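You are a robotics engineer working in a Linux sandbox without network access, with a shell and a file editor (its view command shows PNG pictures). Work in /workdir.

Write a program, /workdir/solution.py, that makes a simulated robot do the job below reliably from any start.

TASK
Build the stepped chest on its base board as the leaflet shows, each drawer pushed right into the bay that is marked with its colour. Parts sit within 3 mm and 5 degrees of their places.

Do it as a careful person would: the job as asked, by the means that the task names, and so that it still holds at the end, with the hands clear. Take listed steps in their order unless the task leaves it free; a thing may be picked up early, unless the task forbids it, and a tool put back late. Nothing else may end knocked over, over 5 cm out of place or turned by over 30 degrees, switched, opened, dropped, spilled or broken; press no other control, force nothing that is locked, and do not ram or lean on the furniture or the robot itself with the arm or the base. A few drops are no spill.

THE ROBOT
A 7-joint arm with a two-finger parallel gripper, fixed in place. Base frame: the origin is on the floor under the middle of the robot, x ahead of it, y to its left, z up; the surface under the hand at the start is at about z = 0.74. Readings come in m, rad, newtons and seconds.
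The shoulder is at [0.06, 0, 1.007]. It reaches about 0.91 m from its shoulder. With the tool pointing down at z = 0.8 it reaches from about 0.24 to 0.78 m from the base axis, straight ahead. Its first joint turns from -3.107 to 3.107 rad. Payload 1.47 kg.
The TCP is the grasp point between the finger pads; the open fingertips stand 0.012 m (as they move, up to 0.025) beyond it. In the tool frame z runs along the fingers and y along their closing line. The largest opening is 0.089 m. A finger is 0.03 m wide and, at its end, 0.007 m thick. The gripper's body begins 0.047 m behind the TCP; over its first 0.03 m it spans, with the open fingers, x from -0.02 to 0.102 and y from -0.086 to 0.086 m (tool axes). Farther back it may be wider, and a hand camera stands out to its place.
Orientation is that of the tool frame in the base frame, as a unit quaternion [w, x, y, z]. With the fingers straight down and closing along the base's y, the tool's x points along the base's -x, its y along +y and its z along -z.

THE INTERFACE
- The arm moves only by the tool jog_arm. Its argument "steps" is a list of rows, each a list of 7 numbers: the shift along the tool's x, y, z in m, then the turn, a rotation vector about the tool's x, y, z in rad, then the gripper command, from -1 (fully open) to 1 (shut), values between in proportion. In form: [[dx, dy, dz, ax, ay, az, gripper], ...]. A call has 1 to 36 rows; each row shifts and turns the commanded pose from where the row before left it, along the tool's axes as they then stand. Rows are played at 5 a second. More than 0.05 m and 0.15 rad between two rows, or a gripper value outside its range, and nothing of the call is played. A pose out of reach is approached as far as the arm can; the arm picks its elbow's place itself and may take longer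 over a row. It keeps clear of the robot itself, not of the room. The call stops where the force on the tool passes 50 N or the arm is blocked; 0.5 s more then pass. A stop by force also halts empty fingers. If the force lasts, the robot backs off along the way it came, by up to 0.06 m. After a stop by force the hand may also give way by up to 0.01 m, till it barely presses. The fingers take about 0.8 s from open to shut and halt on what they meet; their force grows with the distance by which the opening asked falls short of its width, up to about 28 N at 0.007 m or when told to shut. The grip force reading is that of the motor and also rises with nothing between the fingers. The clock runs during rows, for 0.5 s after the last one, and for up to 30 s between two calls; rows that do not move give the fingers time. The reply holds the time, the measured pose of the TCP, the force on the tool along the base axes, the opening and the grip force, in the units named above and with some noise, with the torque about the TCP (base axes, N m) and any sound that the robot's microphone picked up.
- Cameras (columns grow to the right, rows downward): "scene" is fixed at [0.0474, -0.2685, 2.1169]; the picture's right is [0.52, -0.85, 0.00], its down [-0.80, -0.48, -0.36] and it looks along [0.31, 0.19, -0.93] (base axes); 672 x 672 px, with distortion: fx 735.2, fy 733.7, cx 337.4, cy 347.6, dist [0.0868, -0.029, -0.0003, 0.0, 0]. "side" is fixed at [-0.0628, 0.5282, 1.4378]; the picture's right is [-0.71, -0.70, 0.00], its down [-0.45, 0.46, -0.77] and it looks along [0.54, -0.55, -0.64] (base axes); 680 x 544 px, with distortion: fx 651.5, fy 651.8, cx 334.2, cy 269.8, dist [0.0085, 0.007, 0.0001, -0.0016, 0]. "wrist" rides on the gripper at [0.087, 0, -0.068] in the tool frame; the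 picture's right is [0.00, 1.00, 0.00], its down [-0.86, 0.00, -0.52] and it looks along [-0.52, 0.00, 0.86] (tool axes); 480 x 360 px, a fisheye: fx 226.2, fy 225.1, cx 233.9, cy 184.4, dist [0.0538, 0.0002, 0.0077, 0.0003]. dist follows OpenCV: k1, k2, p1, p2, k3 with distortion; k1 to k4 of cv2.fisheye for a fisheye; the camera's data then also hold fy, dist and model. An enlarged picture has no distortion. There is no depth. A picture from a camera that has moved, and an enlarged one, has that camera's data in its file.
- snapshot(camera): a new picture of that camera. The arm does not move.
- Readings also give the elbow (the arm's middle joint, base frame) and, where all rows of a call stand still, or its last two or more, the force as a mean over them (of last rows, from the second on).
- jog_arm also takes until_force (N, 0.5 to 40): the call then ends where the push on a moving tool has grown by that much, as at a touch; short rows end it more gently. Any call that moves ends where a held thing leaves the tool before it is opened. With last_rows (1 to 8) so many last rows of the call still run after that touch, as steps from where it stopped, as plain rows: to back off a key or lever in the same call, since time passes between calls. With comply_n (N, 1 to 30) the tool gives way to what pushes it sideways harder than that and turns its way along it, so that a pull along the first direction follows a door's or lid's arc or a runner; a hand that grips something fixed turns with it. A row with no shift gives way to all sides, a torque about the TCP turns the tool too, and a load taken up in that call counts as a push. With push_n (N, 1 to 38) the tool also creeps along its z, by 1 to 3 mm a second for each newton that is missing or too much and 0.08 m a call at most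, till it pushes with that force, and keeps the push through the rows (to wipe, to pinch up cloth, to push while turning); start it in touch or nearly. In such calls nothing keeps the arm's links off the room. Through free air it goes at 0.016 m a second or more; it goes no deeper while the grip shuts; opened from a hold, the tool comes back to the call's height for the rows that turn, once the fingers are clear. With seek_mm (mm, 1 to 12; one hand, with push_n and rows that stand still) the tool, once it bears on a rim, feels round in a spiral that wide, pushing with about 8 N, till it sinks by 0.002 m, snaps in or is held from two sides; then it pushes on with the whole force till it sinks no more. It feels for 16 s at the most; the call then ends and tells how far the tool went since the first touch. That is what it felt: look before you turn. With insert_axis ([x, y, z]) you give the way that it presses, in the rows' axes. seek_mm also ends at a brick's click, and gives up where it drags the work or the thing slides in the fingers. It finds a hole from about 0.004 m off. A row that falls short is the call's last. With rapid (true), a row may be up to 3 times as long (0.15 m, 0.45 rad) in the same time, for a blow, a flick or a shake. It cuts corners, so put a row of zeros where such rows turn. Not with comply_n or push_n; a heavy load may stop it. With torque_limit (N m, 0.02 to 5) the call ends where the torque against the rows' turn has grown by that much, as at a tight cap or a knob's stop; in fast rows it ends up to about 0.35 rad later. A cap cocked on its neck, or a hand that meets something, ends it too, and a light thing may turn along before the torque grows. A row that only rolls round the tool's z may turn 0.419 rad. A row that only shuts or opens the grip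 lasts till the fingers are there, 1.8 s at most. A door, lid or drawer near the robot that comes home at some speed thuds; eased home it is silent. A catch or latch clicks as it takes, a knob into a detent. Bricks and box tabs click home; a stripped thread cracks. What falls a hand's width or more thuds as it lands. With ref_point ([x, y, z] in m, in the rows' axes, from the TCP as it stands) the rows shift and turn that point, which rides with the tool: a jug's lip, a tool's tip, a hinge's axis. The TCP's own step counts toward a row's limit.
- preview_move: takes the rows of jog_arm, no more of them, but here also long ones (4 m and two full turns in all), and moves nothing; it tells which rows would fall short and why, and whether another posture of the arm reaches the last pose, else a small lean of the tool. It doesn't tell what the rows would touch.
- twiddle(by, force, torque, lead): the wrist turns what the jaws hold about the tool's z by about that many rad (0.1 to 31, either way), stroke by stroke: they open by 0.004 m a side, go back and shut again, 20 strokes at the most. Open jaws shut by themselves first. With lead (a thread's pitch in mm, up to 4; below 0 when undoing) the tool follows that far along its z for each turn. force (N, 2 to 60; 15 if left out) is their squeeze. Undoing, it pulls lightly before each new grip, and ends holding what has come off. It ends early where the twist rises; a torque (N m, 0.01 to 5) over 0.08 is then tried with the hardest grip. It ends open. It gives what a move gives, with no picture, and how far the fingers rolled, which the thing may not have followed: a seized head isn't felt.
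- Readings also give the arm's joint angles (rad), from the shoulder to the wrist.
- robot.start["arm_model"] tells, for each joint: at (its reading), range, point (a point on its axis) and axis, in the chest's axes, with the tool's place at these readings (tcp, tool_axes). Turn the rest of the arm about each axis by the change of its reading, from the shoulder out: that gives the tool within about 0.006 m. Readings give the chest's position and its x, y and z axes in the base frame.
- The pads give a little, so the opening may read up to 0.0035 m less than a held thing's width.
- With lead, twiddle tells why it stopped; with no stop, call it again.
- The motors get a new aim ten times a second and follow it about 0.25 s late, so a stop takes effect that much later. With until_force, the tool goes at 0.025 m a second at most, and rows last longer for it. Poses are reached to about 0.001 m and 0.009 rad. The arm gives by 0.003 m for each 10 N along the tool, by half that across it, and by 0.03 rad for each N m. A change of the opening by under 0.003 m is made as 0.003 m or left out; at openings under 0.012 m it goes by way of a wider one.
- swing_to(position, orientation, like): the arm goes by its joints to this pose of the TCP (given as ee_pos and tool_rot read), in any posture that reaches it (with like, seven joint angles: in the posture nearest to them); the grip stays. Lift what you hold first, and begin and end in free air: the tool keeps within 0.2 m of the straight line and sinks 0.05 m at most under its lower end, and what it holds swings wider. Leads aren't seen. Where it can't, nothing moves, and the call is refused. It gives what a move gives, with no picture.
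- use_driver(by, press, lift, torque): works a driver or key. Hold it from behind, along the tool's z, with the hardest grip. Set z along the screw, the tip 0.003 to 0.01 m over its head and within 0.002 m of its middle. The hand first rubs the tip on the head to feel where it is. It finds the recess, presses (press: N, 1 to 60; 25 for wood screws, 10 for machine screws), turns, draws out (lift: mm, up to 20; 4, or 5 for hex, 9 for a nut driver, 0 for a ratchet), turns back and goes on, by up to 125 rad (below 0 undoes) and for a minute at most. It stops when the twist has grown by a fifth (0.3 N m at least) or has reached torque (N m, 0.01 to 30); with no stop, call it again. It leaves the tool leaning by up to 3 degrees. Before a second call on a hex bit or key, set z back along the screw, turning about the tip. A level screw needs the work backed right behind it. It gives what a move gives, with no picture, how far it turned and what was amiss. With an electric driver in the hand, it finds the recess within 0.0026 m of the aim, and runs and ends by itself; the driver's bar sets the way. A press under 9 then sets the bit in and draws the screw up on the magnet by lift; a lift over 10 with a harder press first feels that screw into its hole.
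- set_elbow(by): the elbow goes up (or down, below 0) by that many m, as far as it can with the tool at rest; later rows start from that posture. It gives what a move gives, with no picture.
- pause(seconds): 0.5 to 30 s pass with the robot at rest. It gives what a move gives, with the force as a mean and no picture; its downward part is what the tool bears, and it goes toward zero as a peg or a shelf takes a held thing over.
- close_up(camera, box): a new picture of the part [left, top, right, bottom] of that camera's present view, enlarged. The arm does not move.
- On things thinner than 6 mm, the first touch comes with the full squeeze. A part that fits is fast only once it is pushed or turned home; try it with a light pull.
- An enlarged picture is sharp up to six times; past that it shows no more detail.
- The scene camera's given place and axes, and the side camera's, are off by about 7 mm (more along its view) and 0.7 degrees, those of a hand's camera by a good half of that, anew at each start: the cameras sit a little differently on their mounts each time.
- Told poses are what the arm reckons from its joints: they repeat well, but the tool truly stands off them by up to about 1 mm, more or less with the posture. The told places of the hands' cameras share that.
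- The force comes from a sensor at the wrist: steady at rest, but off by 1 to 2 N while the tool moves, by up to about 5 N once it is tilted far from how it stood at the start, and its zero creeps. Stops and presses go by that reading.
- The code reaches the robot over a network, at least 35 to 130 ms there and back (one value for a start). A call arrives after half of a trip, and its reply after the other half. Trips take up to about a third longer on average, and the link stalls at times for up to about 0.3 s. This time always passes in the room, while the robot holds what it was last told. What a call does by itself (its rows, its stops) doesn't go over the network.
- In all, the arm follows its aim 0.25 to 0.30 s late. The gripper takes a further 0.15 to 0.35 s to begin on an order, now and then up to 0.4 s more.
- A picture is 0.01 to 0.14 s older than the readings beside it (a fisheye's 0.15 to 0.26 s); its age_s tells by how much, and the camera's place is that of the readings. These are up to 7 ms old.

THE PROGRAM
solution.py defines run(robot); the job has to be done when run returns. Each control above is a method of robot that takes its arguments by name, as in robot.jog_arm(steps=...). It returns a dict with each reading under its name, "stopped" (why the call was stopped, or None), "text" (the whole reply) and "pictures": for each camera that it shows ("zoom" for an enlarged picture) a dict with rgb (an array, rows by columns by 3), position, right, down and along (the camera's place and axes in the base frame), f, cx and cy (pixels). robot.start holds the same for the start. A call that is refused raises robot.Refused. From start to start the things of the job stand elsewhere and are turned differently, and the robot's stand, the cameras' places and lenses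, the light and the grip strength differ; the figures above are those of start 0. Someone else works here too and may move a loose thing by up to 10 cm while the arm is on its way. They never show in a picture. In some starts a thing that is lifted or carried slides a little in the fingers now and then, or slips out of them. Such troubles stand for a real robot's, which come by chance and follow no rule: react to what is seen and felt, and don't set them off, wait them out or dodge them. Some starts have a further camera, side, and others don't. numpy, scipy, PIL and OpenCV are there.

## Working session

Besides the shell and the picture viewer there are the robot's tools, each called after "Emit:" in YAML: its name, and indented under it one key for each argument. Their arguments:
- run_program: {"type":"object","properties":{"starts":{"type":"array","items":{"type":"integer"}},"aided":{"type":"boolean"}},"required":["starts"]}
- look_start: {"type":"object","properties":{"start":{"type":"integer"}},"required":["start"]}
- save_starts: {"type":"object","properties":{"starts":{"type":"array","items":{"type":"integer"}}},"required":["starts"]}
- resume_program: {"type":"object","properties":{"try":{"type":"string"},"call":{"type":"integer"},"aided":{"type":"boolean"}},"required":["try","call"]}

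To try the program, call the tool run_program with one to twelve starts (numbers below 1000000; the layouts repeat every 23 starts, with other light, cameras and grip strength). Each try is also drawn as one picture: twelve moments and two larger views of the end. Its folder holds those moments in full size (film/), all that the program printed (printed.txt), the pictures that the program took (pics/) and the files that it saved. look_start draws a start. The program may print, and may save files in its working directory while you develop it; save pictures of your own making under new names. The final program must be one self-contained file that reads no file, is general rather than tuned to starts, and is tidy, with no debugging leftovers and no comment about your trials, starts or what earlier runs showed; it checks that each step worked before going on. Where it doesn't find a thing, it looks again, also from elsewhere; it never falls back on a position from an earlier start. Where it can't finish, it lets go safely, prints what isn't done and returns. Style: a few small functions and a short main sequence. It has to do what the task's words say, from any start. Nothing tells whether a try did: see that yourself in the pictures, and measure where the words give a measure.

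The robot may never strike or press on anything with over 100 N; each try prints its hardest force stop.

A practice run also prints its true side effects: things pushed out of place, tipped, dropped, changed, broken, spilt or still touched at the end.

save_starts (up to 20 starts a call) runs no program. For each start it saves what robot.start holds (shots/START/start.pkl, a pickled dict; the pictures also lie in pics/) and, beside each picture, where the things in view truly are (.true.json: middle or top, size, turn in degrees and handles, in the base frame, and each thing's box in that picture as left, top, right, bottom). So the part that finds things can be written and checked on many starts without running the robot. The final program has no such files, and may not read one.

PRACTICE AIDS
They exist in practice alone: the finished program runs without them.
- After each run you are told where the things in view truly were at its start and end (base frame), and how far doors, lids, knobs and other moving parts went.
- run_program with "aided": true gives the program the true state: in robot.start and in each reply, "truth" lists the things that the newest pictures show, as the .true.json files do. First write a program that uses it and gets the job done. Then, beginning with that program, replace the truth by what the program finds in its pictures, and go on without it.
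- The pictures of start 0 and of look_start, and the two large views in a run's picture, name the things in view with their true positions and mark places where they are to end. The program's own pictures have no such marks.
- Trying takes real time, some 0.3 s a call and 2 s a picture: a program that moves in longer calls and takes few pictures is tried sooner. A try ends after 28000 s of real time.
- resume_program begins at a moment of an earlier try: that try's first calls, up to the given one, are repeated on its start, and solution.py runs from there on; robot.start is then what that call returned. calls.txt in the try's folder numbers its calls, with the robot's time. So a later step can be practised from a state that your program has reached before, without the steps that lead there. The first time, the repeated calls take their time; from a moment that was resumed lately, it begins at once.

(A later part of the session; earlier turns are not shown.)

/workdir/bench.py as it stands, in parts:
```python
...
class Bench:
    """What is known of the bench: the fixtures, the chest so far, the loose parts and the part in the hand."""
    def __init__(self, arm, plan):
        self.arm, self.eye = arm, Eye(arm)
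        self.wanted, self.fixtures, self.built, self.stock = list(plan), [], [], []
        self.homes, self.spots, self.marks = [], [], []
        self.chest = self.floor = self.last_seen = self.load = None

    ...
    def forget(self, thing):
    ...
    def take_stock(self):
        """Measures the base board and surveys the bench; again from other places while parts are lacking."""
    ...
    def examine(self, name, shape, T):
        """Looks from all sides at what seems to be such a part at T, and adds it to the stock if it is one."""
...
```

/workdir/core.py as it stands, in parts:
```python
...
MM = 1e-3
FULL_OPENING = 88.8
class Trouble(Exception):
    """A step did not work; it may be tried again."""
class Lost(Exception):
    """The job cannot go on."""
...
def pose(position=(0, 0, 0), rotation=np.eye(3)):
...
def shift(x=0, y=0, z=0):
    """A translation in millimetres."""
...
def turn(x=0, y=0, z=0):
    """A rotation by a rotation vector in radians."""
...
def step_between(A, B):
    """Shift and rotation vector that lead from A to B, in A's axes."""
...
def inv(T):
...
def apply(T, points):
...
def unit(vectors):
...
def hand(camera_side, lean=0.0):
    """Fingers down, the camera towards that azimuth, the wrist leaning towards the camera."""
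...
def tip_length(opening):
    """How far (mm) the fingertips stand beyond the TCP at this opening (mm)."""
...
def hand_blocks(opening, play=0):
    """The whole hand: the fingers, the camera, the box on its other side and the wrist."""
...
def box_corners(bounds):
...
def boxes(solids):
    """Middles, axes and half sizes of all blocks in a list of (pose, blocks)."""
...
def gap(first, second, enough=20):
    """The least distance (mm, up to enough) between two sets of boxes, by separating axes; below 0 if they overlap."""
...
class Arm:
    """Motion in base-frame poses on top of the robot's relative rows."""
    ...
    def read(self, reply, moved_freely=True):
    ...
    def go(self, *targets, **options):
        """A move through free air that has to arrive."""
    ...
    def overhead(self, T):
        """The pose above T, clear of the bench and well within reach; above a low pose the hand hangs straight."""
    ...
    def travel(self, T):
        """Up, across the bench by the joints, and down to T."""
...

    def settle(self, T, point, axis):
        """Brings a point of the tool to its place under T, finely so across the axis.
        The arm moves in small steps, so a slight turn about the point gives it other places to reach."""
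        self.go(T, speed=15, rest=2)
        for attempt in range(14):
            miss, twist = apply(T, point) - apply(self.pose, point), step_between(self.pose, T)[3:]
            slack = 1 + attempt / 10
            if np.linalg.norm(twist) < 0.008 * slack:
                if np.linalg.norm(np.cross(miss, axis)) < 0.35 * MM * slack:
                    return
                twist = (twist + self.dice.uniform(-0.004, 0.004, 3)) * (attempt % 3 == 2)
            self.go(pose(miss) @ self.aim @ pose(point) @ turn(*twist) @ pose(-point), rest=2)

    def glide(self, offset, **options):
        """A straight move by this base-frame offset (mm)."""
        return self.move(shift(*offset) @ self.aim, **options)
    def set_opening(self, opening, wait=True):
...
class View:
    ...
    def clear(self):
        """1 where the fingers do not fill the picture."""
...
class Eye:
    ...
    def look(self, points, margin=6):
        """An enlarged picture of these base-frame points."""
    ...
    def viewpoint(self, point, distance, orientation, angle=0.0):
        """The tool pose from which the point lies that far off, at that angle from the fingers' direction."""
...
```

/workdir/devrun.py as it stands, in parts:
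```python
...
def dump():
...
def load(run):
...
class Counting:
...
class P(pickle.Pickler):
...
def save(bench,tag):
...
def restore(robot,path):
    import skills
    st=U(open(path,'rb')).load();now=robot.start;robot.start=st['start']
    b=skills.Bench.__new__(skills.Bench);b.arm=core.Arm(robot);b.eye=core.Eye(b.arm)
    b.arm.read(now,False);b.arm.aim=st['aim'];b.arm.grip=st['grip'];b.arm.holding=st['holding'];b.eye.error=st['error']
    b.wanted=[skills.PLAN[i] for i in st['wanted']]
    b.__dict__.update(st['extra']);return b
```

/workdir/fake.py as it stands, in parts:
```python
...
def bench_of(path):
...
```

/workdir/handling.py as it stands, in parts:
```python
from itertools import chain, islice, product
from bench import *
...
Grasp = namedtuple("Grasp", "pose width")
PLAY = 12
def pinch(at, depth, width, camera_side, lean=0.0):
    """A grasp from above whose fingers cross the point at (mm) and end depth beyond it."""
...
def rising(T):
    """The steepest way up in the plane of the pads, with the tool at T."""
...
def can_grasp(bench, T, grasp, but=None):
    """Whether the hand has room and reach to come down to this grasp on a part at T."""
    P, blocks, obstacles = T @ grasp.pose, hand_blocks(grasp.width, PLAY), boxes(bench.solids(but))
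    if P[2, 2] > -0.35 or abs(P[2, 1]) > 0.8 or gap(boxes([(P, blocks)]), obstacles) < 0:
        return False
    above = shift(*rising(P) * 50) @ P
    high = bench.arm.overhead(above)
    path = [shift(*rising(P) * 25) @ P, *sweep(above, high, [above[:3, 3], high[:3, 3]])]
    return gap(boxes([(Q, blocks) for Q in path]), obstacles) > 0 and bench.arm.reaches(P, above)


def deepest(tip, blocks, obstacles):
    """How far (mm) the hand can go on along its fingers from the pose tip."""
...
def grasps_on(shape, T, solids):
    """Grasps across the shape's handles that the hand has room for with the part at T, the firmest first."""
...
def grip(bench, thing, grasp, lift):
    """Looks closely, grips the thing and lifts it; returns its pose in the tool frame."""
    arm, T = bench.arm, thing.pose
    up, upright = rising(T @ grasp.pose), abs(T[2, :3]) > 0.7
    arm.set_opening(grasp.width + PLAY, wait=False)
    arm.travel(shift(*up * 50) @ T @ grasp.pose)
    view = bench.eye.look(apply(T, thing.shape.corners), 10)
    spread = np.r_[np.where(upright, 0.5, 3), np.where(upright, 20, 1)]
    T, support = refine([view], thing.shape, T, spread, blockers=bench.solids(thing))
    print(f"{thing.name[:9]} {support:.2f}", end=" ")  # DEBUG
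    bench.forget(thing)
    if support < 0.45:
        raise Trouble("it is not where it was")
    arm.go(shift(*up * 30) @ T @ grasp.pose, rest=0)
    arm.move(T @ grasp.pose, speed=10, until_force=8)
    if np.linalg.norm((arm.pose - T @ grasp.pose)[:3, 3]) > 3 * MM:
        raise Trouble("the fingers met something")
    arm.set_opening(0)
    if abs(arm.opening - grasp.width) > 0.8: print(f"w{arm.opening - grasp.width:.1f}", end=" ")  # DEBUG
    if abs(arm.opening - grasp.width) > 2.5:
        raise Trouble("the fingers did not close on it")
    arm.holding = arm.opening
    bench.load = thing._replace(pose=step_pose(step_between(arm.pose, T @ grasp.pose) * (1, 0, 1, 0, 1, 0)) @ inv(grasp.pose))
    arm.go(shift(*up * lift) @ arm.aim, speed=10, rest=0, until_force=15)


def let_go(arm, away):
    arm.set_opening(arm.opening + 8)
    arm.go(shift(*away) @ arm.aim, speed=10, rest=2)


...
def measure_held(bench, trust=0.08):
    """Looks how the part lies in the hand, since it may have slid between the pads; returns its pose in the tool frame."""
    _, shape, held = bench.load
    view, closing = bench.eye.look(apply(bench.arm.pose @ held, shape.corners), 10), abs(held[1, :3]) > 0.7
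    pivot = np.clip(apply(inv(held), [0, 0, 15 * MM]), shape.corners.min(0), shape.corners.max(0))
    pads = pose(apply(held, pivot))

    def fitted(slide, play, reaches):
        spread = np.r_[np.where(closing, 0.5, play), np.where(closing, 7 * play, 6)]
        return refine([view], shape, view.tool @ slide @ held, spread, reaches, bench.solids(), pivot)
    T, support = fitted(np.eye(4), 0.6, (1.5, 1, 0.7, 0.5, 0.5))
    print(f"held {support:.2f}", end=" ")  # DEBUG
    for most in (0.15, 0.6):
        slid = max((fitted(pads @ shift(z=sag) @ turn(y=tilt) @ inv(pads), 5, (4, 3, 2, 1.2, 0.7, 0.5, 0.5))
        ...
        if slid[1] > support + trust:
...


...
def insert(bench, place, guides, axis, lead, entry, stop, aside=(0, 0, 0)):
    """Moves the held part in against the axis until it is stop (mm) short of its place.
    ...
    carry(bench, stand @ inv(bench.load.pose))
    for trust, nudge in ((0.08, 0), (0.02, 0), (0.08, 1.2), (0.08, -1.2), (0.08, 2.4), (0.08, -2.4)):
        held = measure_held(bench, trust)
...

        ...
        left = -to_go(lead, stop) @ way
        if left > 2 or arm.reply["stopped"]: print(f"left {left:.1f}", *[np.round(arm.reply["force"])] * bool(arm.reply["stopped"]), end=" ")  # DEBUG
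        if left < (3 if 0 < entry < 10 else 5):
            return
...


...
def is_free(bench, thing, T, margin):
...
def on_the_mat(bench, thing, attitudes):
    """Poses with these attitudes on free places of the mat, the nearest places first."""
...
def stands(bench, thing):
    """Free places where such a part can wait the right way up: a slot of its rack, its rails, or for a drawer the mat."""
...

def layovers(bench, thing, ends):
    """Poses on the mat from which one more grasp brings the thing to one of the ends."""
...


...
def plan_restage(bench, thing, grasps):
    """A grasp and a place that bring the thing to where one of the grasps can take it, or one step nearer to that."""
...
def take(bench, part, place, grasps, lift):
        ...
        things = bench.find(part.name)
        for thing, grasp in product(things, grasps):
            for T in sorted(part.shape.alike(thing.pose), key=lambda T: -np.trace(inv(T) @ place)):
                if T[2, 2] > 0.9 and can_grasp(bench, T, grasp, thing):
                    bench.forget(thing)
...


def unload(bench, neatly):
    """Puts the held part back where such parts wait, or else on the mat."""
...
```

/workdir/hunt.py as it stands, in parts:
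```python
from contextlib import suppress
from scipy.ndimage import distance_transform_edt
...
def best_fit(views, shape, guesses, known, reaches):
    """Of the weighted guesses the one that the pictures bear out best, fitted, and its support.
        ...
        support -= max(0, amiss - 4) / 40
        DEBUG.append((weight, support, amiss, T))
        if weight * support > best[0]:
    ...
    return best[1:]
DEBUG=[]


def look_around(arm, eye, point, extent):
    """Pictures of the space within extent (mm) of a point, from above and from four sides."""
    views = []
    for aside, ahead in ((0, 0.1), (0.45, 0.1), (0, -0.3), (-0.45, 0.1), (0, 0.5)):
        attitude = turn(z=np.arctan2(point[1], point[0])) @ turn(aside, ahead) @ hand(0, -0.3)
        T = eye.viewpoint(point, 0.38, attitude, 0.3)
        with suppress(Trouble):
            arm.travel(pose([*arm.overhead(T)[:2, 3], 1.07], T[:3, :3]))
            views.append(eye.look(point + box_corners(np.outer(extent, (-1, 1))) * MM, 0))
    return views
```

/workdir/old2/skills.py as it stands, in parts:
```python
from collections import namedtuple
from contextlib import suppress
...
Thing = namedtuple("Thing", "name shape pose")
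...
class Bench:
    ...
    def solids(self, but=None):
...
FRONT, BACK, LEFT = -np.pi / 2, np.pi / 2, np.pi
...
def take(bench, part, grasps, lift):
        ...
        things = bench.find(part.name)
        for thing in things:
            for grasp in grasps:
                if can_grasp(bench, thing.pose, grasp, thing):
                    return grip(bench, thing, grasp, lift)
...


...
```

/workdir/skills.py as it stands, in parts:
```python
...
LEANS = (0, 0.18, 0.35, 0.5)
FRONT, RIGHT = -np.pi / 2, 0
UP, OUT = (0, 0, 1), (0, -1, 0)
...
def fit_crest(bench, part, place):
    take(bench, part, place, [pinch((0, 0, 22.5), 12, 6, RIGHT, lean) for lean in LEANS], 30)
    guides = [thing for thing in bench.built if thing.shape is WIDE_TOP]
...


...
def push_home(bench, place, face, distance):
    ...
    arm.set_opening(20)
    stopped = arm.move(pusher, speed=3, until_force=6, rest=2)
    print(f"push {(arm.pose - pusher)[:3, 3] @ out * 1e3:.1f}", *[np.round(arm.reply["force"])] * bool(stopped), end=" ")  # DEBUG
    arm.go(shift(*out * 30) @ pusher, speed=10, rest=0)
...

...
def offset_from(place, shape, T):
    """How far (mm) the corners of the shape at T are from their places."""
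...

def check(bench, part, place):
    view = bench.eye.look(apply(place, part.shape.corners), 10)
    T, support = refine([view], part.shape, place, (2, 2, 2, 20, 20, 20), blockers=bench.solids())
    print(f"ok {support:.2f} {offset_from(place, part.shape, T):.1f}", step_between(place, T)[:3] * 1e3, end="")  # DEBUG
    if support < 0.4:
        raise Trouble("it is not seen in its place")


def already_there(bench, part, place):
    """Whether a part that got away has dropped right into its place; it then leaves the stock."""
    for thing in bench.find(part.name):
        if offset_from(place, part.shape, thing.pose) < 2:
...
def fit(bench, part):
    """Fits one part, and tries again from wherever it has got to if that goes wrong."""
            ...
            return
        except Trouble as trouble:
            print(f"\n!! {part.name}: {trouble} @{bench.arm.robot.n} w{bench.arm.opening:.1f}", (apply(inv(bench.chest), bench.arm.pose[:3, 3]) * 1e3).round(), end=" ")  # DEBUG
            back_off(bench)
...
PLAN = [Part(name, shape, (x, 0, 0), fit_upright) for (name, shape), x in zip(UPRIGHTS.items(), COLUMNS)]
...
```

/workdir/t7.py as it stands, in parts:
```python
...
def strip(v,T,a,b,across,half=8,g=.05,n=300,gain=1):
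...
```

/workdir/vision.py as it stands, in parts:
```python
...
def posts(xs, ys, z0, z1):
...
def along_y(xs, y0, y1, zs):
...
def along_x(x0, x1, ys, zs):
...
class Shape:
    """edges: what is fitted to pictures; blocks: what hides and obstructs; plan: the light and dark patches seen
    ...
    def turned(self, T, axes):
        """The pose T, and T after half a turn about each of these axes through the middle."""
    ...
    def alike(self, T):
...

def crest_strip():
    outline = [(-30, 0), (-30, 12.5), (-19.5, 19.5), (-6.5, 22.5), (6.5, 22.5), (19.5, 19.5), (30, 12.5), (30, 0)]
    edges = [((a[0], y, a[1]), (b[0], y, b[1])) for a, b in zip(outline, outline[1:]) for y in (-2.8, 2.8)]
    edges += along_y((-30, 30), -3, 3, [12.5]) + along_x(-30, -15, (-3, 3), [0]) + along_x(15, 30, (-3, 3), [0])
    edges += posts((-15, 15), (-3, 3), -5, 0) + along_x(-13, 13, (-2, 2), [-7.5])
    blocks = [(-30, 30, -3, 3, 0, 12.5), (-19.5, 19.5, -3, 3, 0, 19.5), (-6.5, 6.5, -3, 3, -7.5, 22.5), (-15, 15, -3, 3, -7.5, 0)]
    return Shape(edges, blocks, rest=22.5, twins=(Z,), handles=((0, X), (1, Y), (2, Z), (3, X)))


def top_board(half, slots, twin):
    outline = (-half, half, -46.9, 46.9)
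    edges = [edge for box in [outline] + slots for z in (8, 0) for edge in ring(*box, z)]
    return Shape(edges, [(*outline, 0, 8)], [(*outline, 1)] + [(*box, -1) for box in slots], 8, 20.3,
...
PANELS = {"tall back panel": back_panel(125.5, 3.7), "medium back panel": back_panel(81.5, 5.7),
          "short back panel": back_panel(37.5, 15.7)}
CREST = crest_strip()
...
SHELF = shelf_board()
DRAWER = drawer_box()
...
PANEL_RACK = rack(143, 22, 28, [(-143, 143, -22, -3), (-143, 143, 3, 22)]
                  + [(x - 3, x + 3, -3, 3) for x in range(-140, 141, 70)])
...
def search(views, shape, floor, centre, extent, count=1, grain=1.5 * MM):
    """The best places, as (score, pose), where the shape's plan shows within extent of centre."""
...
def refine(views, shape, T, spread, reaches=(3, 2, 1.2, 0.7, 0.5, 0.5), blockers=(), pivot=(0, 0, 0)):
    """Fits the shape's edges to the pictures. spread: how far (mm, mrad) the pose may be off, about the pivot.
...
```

View /workdir/m0.png

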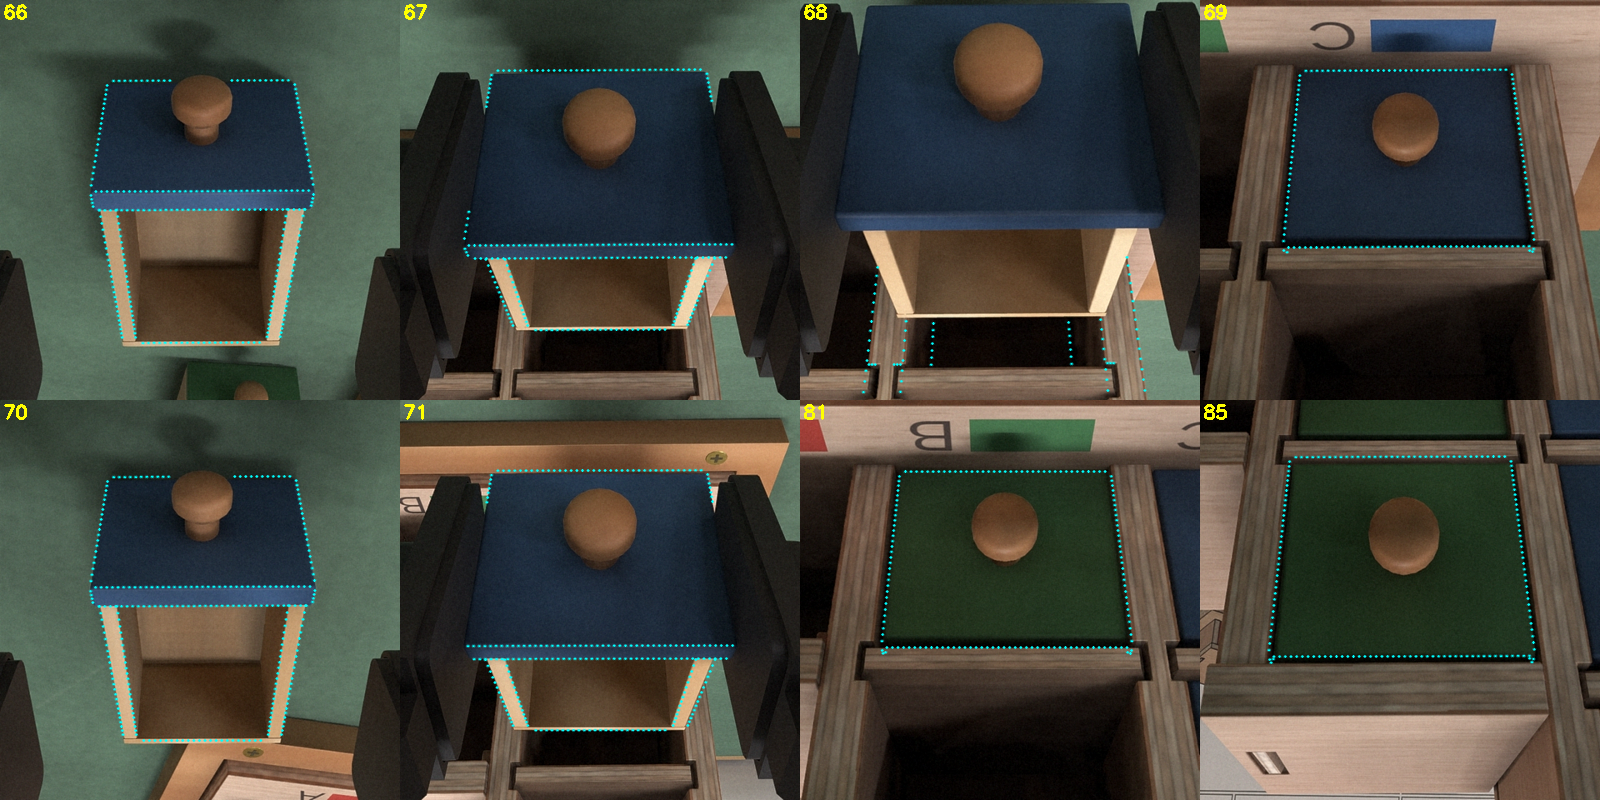

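```bash
cd /workdir; python3 - <<'E'
import re
def sub(f,a,b):
    s=open(f).read();assert s.count(a)==1,(f,a,s.count(a));open(f,'w').write(s.replace(a,b))
s=open('vision.py').read()
a=s.index('def crest_strip');b=s.index('def top_board')
s=s[:a]+'''def crest_strip():
    arch = [(-30, 0), (-30, 13), (-20, 20), (-7, 23), (7, 23), (20, 20), (30, 13), (30, 0)]
    edges = [((a[0], y, a[1]), (b[0], y, b[1])) for a, b in zip(arch, arch[1:]) for y in (-3, 3)]
    edges += along_y((-30, 30), -3, 3, (0, 13)) + along_y((-20, 20), -3, 3, [20])
    edges += along_x(-30, -15, (-3, 3), [0]) + along_x(15, 30, (-3, 3), [0])
    edges += posts((-15, 15), (-3, 3), -5, 0) + along_x(-13.7, 13.7, (-1.8, 1.8), [-7.5])
    blocks = [(-30, 30, -3, 3, 0, 13), (-20, 20, -3, 3, 0, 20), (-7, 7, -3, 3, -7.5, 23), (-15, 15, -3, 3, -7.5, 0)]
    blocks += [(-x, x, -3, 3, 0, z) for x, z in ((27.5, 15.5), (25, 17.2), (22.5, 19), (16, 21.3), (11.5, 22.4))]
    return Shape(edges, blocks, rest=22, twins=(Z,), handles=((0, X), (1, Y), (2, Z), (3, X)))


'''+s[b:]
open('vision.py','w').write(s)
sub('handling.py','''    view, closing = bench.eye.look(apply(bench.arm.pose @ held, shape.corners), 10), abs(held[1, :3]) > 0.7
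''','''    view = bench.eye.look(apply(bench.arm.pose @ held, shape.corners), 10)
    closing, downward = abs(held[1, :3]) > 0.7, abs((view.tool @ held)[2, :3]) > 0.5
''')
sub('handling.py','''np.r_[np.where(closing, 0.5, play), np.where(closing, 7 * play, 6)]''','''np.r_[np.select([closing, downward], [0.5, play], min(play, 1.2)), np.where(closing, 7 * play, 6)]''')
sub('handling.py','''(0.02, 0), (0.08, 1.2)''','''(0.04, 0), (0.08, 1.2)''')
sub('handling.py','''if left < (3 if 0 < entry < 10 else 5):''','''if left < 4.8:''')
sub('skills.py','pinch((0, 0, 22.5), 12, 6','pinch((0, 0, 23), 13, 6')
E
cat > t20.py <<'E'
import devrun,fake,time
from skills import *
L,V,X_=devrun.load('024_start4')
b=fake.bench_of('024_start4/cpx')
T0=[l for l in L if 127 in l['ids']][0]['T0']
b.stock=[]
DEBUG.clear()
T,s=best_fit(V[123:128],CREST,[(1,P) for P in CREST.turned(T0,(X,Y,Z))],b.solids(),(3,2,1.2,.8,.8))
print([round(d[1],2) for d in DEBUG],T.round(3),apply(T,CREST.corners)[:,2]*1e3)
# in hand
for i in (91,93):
    l=[l for l in L if i in l['ids']][0]
    print(i,refine([V[i]],CREST,l['T0']@shift(z=-.5),(0.6,.5,.6,6,4,6),(1.5,1,.7,.5,.5))[1], step_between(l['T0'],refine([V[i]],CREST,l['T0']@shift(z=-.5),(1.2,.5,5,6,35,6),(4,3,2,1.2,.7,.5,.5),pivot=(0,0,.016))[0])*1e3)
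th=Thing('crest strip',CREST,T);b.stock=[th]
grasps=[pinch((0, 0, 23), 13, 6, RIGHT, lean) for lean in LEANS]
t=time.time()
st=list(stands(b,th));print(len(st),[apply(inv(b.chest),P[:3,3])*1e3 for P in st])
for h in b.homes:
    if h.shape is CREST:
        for f in b.fixtures[1:]+b.built:
            g=gap(boxes([(h.pose,CREST.blocks)]),boxes([(f.pose,f.shape.blocks)]))
            if g<5: print(f.name,g)
hs=grasps_on(CREST,T,b.solids(th));print(len(hs),time.time()-t)
print(plan_restage(b,th,grasps),time.time()-t)
E
python3 t20.py
```

```text
[0.9, 0.48, 0.47, 0.9] [[ 0.   0.  -1.   0.7]
 [ 1.  -0.   0.   0.1]
 [-0.  -1.  -0.   0.7]
 [ 0.   0.   0.   1. ]] [747.1 747.  747.  746.8 741.1 741.  741.  740.8]
91 0.9728545178940863 [ 0.4 -0.   1.   0.5 17.5 -0.5]
93 0.9394123539492061 [-0.7  0.2  1.7  0.1 81.2  0.5]
2 [array([458.7, 102.9,   4.5]), array([458.7, 102.9,   4.5])]
rack -0.43966952531723086
191 0.46945691108703613
(None, None) 2.837174654006958
```

```bash
cd /workdir; awk '$1>=718 && $1<=730' runs/024_start4/trace.txt | cut -c1-220; cat dev_drop.py; ls runs/024_start4 | head -40; grep -c . runs/024_start4/calls.txt; tail -2 runs/024_start4/calls.txt | cut -c1-200
```

```text
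718 jog_arm set_down/insert/settle p[715.2  77.2 782.7] q0.05 0.85 0.02 1.35 0.24 0.94 1.49 w5.9 F[ 1.7  3.1 13.5]  
719 jog_arm set_down/insert/settle p[715.4  77.  782.6] q0.05 0.86 0.01 1.33 0.24 0.96 1.49 w5.9 F[ 1.9  4.1 14. ]  
720 jog_arm set_down/insert/settle p[715.1  76.6 782.6] q0.05 0.86 0.01 1.33 0.24 0.96 1.49 w5.9 F[ 1.8  4.1 14.2]  
721 jog_arm set_down/insert/glide p[715.   75.9 779.3] q0.04 0.86 0.01 1.33 0.24 0.95 1.48 w5.9 F[ 1.8  4.1 14.9]  
722 jog_arm set_down/insert/glide p[714.8  75.9 778.3] q0.05 0.86 0.01 1.33 0.24 0.95 1.48 w5.9 F[ 1.4  3.4 14.8]  
723 jog_arm set_down/let_go/set_opening p[714.6  75.7 778.2] q0.05 0.86 0.01 1.33 0.24 0.95 1.48 w13.9 F[-0.5  1.   0.9]  
724 jog_arm unload/set_down/let_go p[710.7  73.4 814.9] q0.05 0.81 0.00 1.31 0.23 1.05 1.50 w13.9 F[-0.7  1.   0.8]  
725 jog_arm fit/back_off/set_opening p[710.7  73.4 814.9] q0.05 0.81 0.00 1.31 0.23 1.05 1.50 w22.1 F[-0.8  0.8  0.6]  
726 jog_arm run/fit/back_off p[711.2  66.8 844.1] q0.04 0.77 -0.00 1.28 0.23 1.11 1.51 w22.1 F[-0.8  0.8  0.6]  
727 jog_arm hunt/look_around/travel p[ 606.5   56.1 1069.9] q0.16 0.26 -0.07 1.43 0.02 1.46 1.66 w88.8 F[-1.   1.1  0.6]  
728 swing_to look_around/travel/swing p[ 607.    62.3 1070.1] q0.07 0.08 0.04 1.70 -0.01 1.16 0.01 w88.8 F[-0.8  0.9  0.8]  
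729 jog_arm hunt/look_around/travel p[ 605.8   60.9 1070.1] q0.07 0.07 0.04 1.72 -0.01 1.15 0.01 w88.8 F[-0.8  1.   0.8]  
import sys,time
sys.path.insert(0,'/workdir')
import devrun
from skills import *
def run(robot):
    robot=devrun.Counting(robot)
    bench=devrun.restore(robot,'/workdir/runs/018_start4/cp2.pkl');arm=bench.arm
    D=corner_pinch((0,19,15),46.4,FRONT,.25)
    G={13:(D,(120,-100,90)),16:(D,(-10,-105,130)),18:(D,(130,60,120)),2:(pinch((0,0,82),18,9,FRONT,.5),(-170,110,60)),3:(pinch((0,0,38),18,9,FRONT,.35),(-60,130,120)),
       4:(pinch((-2,0,125.5),16,4,LEFT,.18),(230,50,50)),5:(pinch((-2,0,81.5),16,4,LEFT,.18),(70,130,150)),6:(pinch((-2,0,37.5),16,4,LEFT,.18),(50,0,120)),
       19:(pinch((0,0,22.5),12,6,LEFT,.35),(280,-60,120)),7:(pinch((0,50,8),11,57.8,FRONT),(-190,-60,110)),
       10:(corner_pinch((0,-25.5,-2),52.8,FRONT,.25),(-330,70,100))}
    try:
        for k,(g,at) in G.items():
            part=PLAN[k];thing=bench.find(part.name)[0]
            try:
                held=grip(bench,thing,g,40)
                P=arm.aim@held;p=apply(bench.chest,(np.array(at)-[0,0,18])*MM)
                T=pose(p)@turn(z=.3)@pose(rotation=P[:3,:3])
                while gap(boxes([(T,part.shape.blocks),(T@inv(held),hand_blocks(88))]),boxes(bench.solids()))<8: T=shift(z=10)@T
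                arm.travel(T@inv(held))
                arm.set_opening(88);arm.glide((0,0,30))
                vs=look_around(bench,p,140)
                devrun.EXTRA.append((part.name,p,vs,bench.solids()));devrun.save(bench,f'd{k}');print('@',robot.n,len(vs))
            except Trouble as e: print(e);arm.set_opening(60)
    finally: devrun.dump()
calls.txt
cp0.pkl
cp1.pkl
cp10.pkl
cp11.pkl
cp12.pkl
cp13.pkl
cp14.pkl
cp15.pkl
cp16.pkl
cp17.pkl
cp18.pkl
cp19.pkl
cp2.pkl
cp3.pkl
cp4.pkl
cp5.pkl
cp6.pkl
cp7.pkl
cp8.pkl
cp9.pkl
cpx.pkl
film
film.png
log.pkl
pics
printed.txt
solution.py
trace.txt
757
756 1199.5 s jog_arm
757 1199.6 s close_up
```

View /workdir/shots/4/pics/000_scene.png

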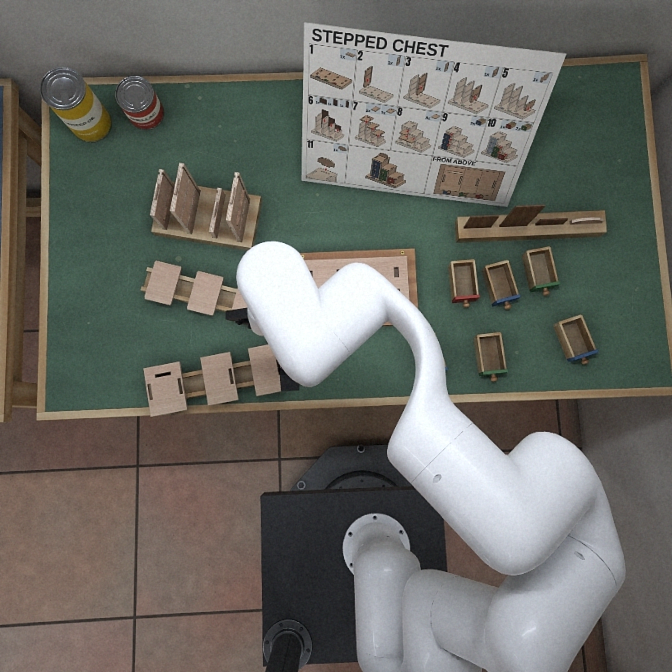

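```bash
cd /workdir; cat > ed.py <<'E'
def sub(f,a,b):
    s=open('/workdir/'+f).read();assert s.count(a)==1,(f,a,s.count(a));open('/workdir/'+f,'w').write(s.replace(a,b))
def func(f,name,text):
    """replace a top-level function or a method"""
    import re
    s=open('/workdir/'+f).read()
    m=re.search(r'^( *)def '+name+r'\(.*?(?=\n+^(?! {%s}| *$))'%'5',s,re.S|re.M) if False else None
    lines=s.split('\n');i=[k for k,l in enumerate(lines) if l.lstrip().startswith('def '+name+'(')];assert len(i)==1,(name,i);i=i[0]
    ind=len(lines[i])-len(lines[i].lstrip());j=i+1
    while j<len(lines) and (not lines[j].strip() or len(lines[j])-len(lines[j].lstrip())>ind): j+=1
    while not lines[j-1].strip(): j-=1
    open('/workdir/'+f,'w').write('\n'.join(lines[:i]+text.strip('\n').split('\n')+lines[j:]))
E
python3 - <<'E'
from ed import *
func('core.py','settle','''
    def settle(self, T, point, axis):
        """Brings a point of the tool to its place under T, finely so across the axis, unless it touches on the way.
        The arm moves in small steps, so a slight turn about the point gives it other places to reach."""
        if self.move(T, speed=5, rest=2, until_force=4):
            return
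        for attempt in range(14):
            miss, twist = apply(T, point) - apply(self.pose, point), step_between(self.pose, T)[3:]
            miss, slack = miss - axis * (miss @ axis), 1 + attempt / 10
            if np.linalg.norm(twist) < 0.008 * slack:
                if np.linalg.norm(miss) < 0.35 * MM * slack:
                    return
                twist = (twist + self.dice.uniform(-0.004, 0.004, 3)) * (attempt % 3 == 2)
            self.go(pose(miss) @ self.aim @ pose(point) @ turn(*twist) @ pose(-point), rest=2)
''')
sub('handling.py','if left < 4.8:','if left < np.clip(entry / 2 + 1, 4.8, 10) or not guides:')
sub('handling.py','''    arm.go(shift(*away) @ arm.aim, speed=10, rest=2)''','''    arm.glide(away, speed=10, rest=2)''')
sub('bench.py','self.homes, self.spots, self.marks = [], [], []','self.homes, self.spots, self.marks, self.failed = [], [], [], []')
sub('handling.py','''    above = shift(*rising(P) * 50) @ P
''','''    if any((abs(step_between(P, Q)) < np.repeat([8 * MM, 0.1], 3)).all() for Q in bench.failed):
        return False
    above = shift(*rising(P) * 50) @ P
''')
sub('handling.py','''    arm.set_opening(grasp.width + PLAY, wait=False)
''','''    bench.failed.append(T @ grasp.pose)
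    arm.set_opening(grasp.width + PLAY, wait=False)
''')
sub('handling.py','''    arm.holding = arm.opening
''','''    bench.failed.pop()
    arm.holding = arm.opening
''')
func('handling.py','layovers','''
def across_the_rack(bench, thing, R):
    """Poses in which a flat part lies across the panels' rack, so that the fingers can reach below it."""
    for _, rack, P in bench.fixtures:
        for x, yaw in product((-105, -70, -35, 0, 35, 70, 105), (-np.pi / 2, np.pi / 2)) if rack is PANEL_RACK else ():
            T = P @ shift(x, 0, rack.plan_z + thing.shape.size[Y]) @ turn(z=yaw) @ R @ pose(-thing.shape.middle)
            if is_free(bench, thing, shift(z=10) @ T, 8):
                yield T


def layovers(bench, thing, ends):
    """Lists of poses from which one more grasp brings the thing to one of the ends."""
    shape = thing.shape
    for axis in (X, Y) if shape is DRAWER else [np.ptp(shape.blocks[0], axis=1).argmin()]:
        for down in [np.eye(3)[axis]] + [-np.eye(3)[axis]] * (shape is not DRAWER or axis == X):
            R = pose(rotation=Rotation.align_vectors([0, 0, -1], down)[0].as_matrix())
            sites = [(0, on_the_mat(bench, thing, [turn(z=yaw) @ R for yaw in np.arange(0, 6.2, np.pi / 6)]))]
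            sites += [(25, across_the_rack(bench, thing, R))] * (shape is CREST or shape in PANELS.values())
            for height, places in sites:
                lying = pose([0, 0, bench.floor + height * MM - apply(R, shape.corners)[:, 2].min()]) @ R
                onward = list(islice((grasp for grasp in grasps_on(shape, lying, bench.solids()[:1])
                                      if any(can_grasp(bench, T, grasp, thing) for T in ends)), 4))
                if onward:
                    yield list(islice((T for T in places if any(can_grasp(bench, T, grasp, thing) for grasp in onward)), 12))
''')
func('handling.py','drag','''
def plan_drag(bench, thing):
    """A pose for the shut fingertips on top of the thing, and the level move (mm) that gives it the most room."""
    _, shape, T = thing
    blocks, options = hand_blocks(0), []
    obstacles, itself = boxes(bench.solids(thing)[1:]), boxes([(T, shape.blocks)])
    for yaw, length in product(np.arange(0, 6.2, np.pi / 8), (30, 60, 90, 120)):
        move = turn(z=yaw)[:3, 0] * length
        gaps = [gap(boxes([(shift(*move * share) @ T, shape.blocks)]), obstacles, 40) for share in np.linspace(0, 1, 7)]
        middle = apply(shift(*move) @ T, shape.middle)
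        astray = min(np.linalg.norm((middle - spot)[:2]) for spot in bench.spots) / MM
        if min(gaps) > min(gaps[0], 0) - 1.5:
            options.append((gaps[-1] - astray / 3 - length / 10, move))
    for _, move in sorted(options, key=lambda option: -option[0]):
        for ahead, side in product((0.2, 0.35, 0), np.arange(0, 6.2, np.pi / 6)):
            spot = apply(T, shape.middle) + unit(move) * ahead * np.ptp(apply(T, shape.corners) @ unit(move))
            tip = pose([*spot[:2], apply(T, shape.corners)[:, 2].max() + 2 * MM]) @ hand(side) @ shift(z=-tip_length(0))
            tip = tip @ shift(z=deepest(tip, blocks, itself))
            path = [(shift(*move * share) @ tip, blocks) for share in np.linspace(0, 1, 7)]
            if can_grasp(bench, np.eye(4), Grasp(tip, 0), thing) and gap(boxes(path), obstacles) > 1:
                return tip, move
    raise Lost("it lies where the hand cannot get at it")


def drag(bench, thing):
    """Draws a part into the open under the fingertips."""
    arm, (tip, move) = bench.arm, plan_drag(bench, thing)
    print("\\n  drag", move.round(), end=" ")  # DEBUG
    bench.forget(thing)
    bench.failed.append(tip)
    arm.set_opening(0, wait=False)
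    arm.travel(shift(z=25) @ tip)
    arm.move(shift(z=-8) @ tip, speed=3, until_force=3)
    arm.move(shift(*move) @ arm.aim, speed=6, push_n=4)
    bench.last_seen = arm.pose[:3, 3]
    arm.glide((0, 0, 30), speed=10)
    arm.set_opening(FULL_OPENING, wait=False)
''')
sub('devrun.py','b.__dict__.update(st[\'extra\']);return b','b.failed=[];b.__dict__.update(st[\'extra\']);return b')
E
python3 t20.py | tail -4
cat > dev_main.py <<'E'
import sys,time
sys.path.insert(0,'/workdir')
import devrun
from skills import *
RESUME=None
UNTIL=20
DROP={}
def run(robot):
    robot=devrun.Counting(robot)
    try:
        if RESUME: bench=devrun.restore(robot,'/workdir/runs/'+RESUME+'.pkl')
        else: bench=Bench(Arm(robot),PLAN);bench.take_stock();devrun.save(bench,0);print(f'cp0@{robot.n}')
        devrun.drops(bench,DROP)
        for k,part in list(enumerate(PLAN))[len(bench.built):UNTIL]:
            fit(bench,part)
            devrun.save(bench,k+1)
            print(f' cp{k+1}@{robot.n} v{len(devrun.VIEWS)}')
    except (Trouble,Lost) as e: print('TROUBLE',e);devrun.save(bench,'x');print('cpx@',robot.n)
    finally:
        devrun.dump();print('cpu',round(time.process_time()))
E
cat >> devrun.py <<'E'
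def drops(bench,table):
    """practice only: opens the fingers part of the way through a carry; table = {part index: share} or a probability"""
    import handling
    rng=np.random.default_rng(int(abs(bench.chest[0,3])*1e7))
    if not isinstance(table,dict): table={k:rng.uniform(0,1) for k in range(20) if rng.uniform()<table}
    arm=bench.arm;go=arm.go
    def dropping(*path,**kw):
        k=len(bench.built)
        if sys._getframe(1).f_code.co_name=='carry' and k in table:
            go(*path[:1+int(table.pop(k)*(len(path)-1))],rest=0)
            arm.set_opening(arm.opening+10);arm.set_opening(0)
            raise core.Trouble('DROPPED')
        return go(*path,**kw)
    arm.go=dropping
E
cat > mk.sh <<'E'
#!/bin/bash
# mk.sh RESUME UNTIL DROP
sed -e "s|^RESUME=.*|RESUME=$1|" -e "s|^UNTIL=.*|UNTIL=${2:-20}|" -e "s|^DROP=.*|DROP=${3:-{\}}|" /workdir/dev_main.py > /workdir/solution.py; grep -E '^(RESUME|UNTIL|DROP)' /workdir/solution.py | tr '\n' ' '
E
chmod +x mk.sh; ./mk.sh "'024_start4/cp19'"
```

```text
       [ 0.,  0.,  0.,  1.]]), width=np.float64(30.5)), array([[ 1. ,  0. ,  0. ,  0.7],
       [-0. , -0. ,  1. , -0.2],
       [ 0. , -1. , -0. ,  0.8],
       [ 0. ,  0. ,  0. ,  1. ]])) 5.337116718292236
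RESUME='024_start4/cp19' UNTIL=20 DROP={} 
```

Emit:
resume_program:
  try: "024_start4"
  call: 550

```text
start 4: the program ran to its end; ended at 986 s after 21 calls; force stops 0; side effects: none; picture: runs/025_start4/film.png
truly, at the start (base frame, m): tall end upright middle [0.724, 0.332, 0.819], turned -102.0 degrees; tall inner upright middle [0.704, 0.232, 0.819], turned -102.0 degrees; medium upright middle [0.734, 0.379, 0.797], turned -102.0 degrees; short upright middle [0.714, 0.283, 0.775], turned -102.0 degrees; tall back panel middle [0.668, -0.298, 0.807], turned -90.0 degrees; medium back panel middle [0.669, -0.228, 0.787], turned -90.0 degrees; short back panel middle [0.668, -0.368, 0.775], turned -90.0 degrees; wide top board middle [0.373, 0.389, 0.764], turned -81.0 degrees; narrow top board middle [0.389, 0.287, 0.764], turned -81.0 degrees; narrow top board middle [0.403, 0.195, 0.764], turned -81.0 degrees; crest strip middle [0.668, -0.438, 0.77], turned -90.0 degrees; blue chest drawer middle [0.549, -0.27, 0.758], turned -78.0 degrees; shelf board middle [0.582, 0.393, 0.763], turned -106.0 degrees; blue chest drawer middle [0.412, -0.121, 0.758], turned -75.0 degrees; shelf board middle [0.558, 0.312, 0.763], turned -106.0 degrees; blue chest drawer middle [0.434, -0.404, 0.758], turned -73.0 degrees
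truly, at the end (base frame, m): tall end upright middle [0.566, 0.105, 0.819], turned -90.0 degrees; tall inner upright middle [0.566, 0.046, 0.819], turned -90.0 degrees; medium upright middle [0.565, -0.01, 0.797], turned -90.0 degrees; short upright middle [0.565, -0.066, 0.775], turned -90.0 degrees; tall back panel middle [0.603, 0.077, 0.821], turned -90.0 degrees; medium back panel middle [0.603, 0.02, 0.799], turned -90.0 degrees; short back panel middle [0.603, -0.037, 0.777], turned 90.0 degrees; wide top board middle [0.566, 0.077, 0.888], turned -90.0 degrees; narrow top board middle [0.566, 0.014, 0.844], turned -91.0 degrees; narrow top board middle [0.566, -0.042, 0.8], turned -91.0 degrees; crest strip middle [0.593, 0.076, 0.9], turned 90.0 degrees; blue chest drawer middle [0.554, 0.077, 0.864], turned -90.0 degrees; shelf board middle [0.562, 0.077, 0.843], turned -90.0 degrees; blue chest drawer middle [0.555, 0.077, 0.82], turned -90.0 degrees; shelf board middle [0.561, 0.077, 0.799], turned -90.0 degrees; blue chest drawer middle [0.555, 0.077, 0.776], turned -90.0 degrees
crest str 0.79 c35h0 held 1.00 ok 1.00 0.7 [-0.   0.1 -0.6] cp20@21 v4
cpu 2
```

View /workdir/runs/025_start4/film.png

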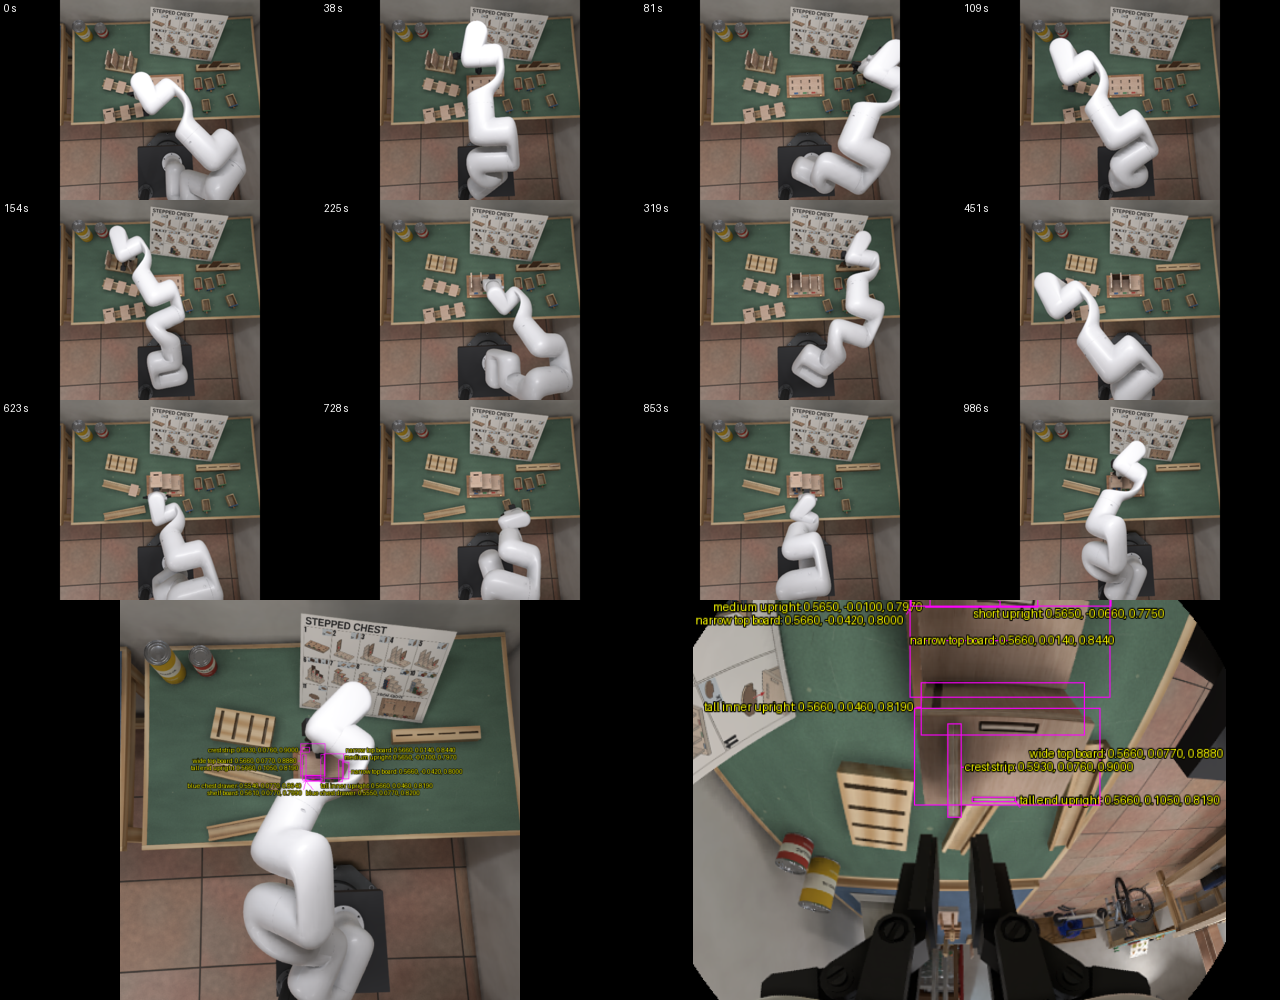

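```bash
cd /workdir; python3 - <<'E'
from ed import *
func('hunt.py','look_around','''
def look_around(arm, eye, point, extent):
    """Pictures of the space within extent (mm) of a point, from above and from four sides."""
    slants = [(turn(aside, ahead) @ hand(0, -0.3), 0.3) for aside, ahead in ((0, 0.1), (0.45, 0.1), (0, 0.5), (-0.45, 0.1))]
    views = []
    for attitude, angle in slants + [(hand(np.pi), 0.5)]:
        T = eye.viewpoint(point, 0.38, turn(z=np.arctan2(point[1], point[0])) @ attitude, angle)
        with suppress(Trouble):
            arm.travel(pose([*arm.overhead(T)[:2, 3], 1.07], T[:3, :3]))
            views.append(eye.look(point + box_corners(np.outer(extent, (-1, 1))) * MM, 0))
    return views
''')
sub('handling.py','''        for thing, grasp in product(things, grasps):
            for T in sorted(part.shape.alike(thing.pose), key=lambda T: -np.trace(inv(T) @ place)):
''','''        for thing in things:
            for T, grasp in product(sorted(part.shape.alike(thing.pose), key=lambda T: -np.trace(inv(T) @ place)), grasps):
''')
sub('skills.py','''[pinch((0, 0, 23), 13, 6, RIGHT, lean) for lean in LEANS], 30)''','''[pinch((0, 0, 23), 13, 6, side, lean) for lean in LEANS for side in (RIGHT, LEFT)], 30)''')
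sub('skills.py','FRONT, RIGHT = -np.pi / 2, 0','FRONT, RIGHT, LEFT = -np.pi / 2, 0, np.pi')
func('skills.py','check','''
def check(bench, part, place):
    """Looks whether the part sits in its place; if it does not seem to, it is examined for the next try."""
    spread = (0.7, 2, 0.3, 3, 3, 10) if part.shape in (SHELF, DRAWER) else (1, 1, 2, 20, 20, 20)
    view = bench.eye.look(apply(place, part.shape.corners), 10)
    T, support = refine([view], part.shape, place, spread, (2, 1.2, 0.7, 0.5, 0.5), bench.solids())
    print(f"ok {support:.2f} {offset_from(place, part.shape, T):.1f}", step_between(place, T)[:3] * 1e3, end="")  # DEBUG
    if support < 0.5 or offset_from(place, part.shape, T) > 2.8:
        bench.examine(part.name, part.shape, T)
        raise Trouble("it is not seen in its place")
''')
sub('skills.py','except Trouble as trouble:\n','except (Trouble, bench.arm.robot.Refused) as trouble:\n')
sub('skills.py','''    stopped = arm.move(pusher, speed=3, until_force=6, rest=2)
''','''    arm.move(pusher, speed=3, until_force=6, rest=2)
''')
sub('skills.py','* bool(stopped), end','* bool(arm.reply["stopped"]), end')
sub('hunt.py','DEBUG.append((weight, support, amiss, T))','DEBUG.append((weight, support, amiss, T))  # DEBUG')
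sub('hunt.py','DEBUG=[]','DEBUG=[]  # DEBUG')
s=open('skills.py').read()
s+='''

def finish(bench):
    """Puts down what the hand still holds and takes the hand clear."""
    arm = bench.arm
    with suppress(Trouble, Lost, arm.robot.Refused):
        if arm.holding:
            unload(bench, neatly=False)
    with suppress(Trouble, arm.robot.Refused):
        if arm.holding:
            arm.glide((0, 0, -300), speed=5, until_force=4)
            let_go(arm, (0, 0, 30))
        arm.travel(pose([0.42, 0, 1.1]) @ hand(0))


def run(robot):
    bench = Bench(Arm(robot), PLAN)
    try:
        bench.take_stock()
        for part in PLAN:
            fit(bench, part)
    except (Trouble, Lost, robot.Refused) as reason:
        print(f"Stopped at the {bench.wanted[0].name}: {reason}. Not fitted:", ", ".join(part.name for part in bench.wanted))
    finish(bench)
'''
open('skills.py','w').write(s)
sub('dev_main.py','''    robot=devrun.Counting(robot)
''','''    robot=devrun.Counting(robot);out=sys.stdout;sys.stdout=open('dbg.txt','w',buffering=1)
''')
sub('dev_main.py','''        devrun.dump();print('cpu',round(time.process_time()))''','''        devrun.dump();print('cpu',round(time.process_time()));sys.stdout=out
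        L=open('dbg.txt').read().split('\\n');print('built',len(bench.built),'|',' | '.join(l[3:l.index('@')+5] for l in L if l.startswith('!!'))[:700],[l[l.index('TROUBLE'):] for l in L if 'TROUBLE' in l],L[-2])''')
E
cat > build.py <<'E'
"""concatenates the modules into final.py"""
import re
head,body=[],[]
for m in 'core vision hunt bench handling skills'.split():
    for l in open(f'/workdir/{m}.py').read().split('\n'):
        if l.endswith('# DEBUG') or re.match(r'from \w+ import \*',l): continue
        (head if re.match(r'(from|import) |"""Builds',l) else body).append(l)
doc=head.pop(0)
std=sorted(l for l in head if l.split()[1] in('collections','contextlib','itertools'))
rest=sorted((l for l in head if l not in std),key=lambda l:(l.startswith('from'),l))
t='\n'.join([doc,*std,'',*rest,*body]).rstrip()+'\n'
t=re.sub(r'\n{4,}','\n\n\n',t)
open('/workdir/final.py','w').write(t);compile(t,'final','exec');print(len(t.split('\n')),'lines')
E
python3 build.py; python3 -m pyflakes final.py 2>&1 | head; ./mk.sh None
```

```text
1541 lines
python3.13: No module named pyflakes
RESUME=None UNTIL=20 DROP={} 
```

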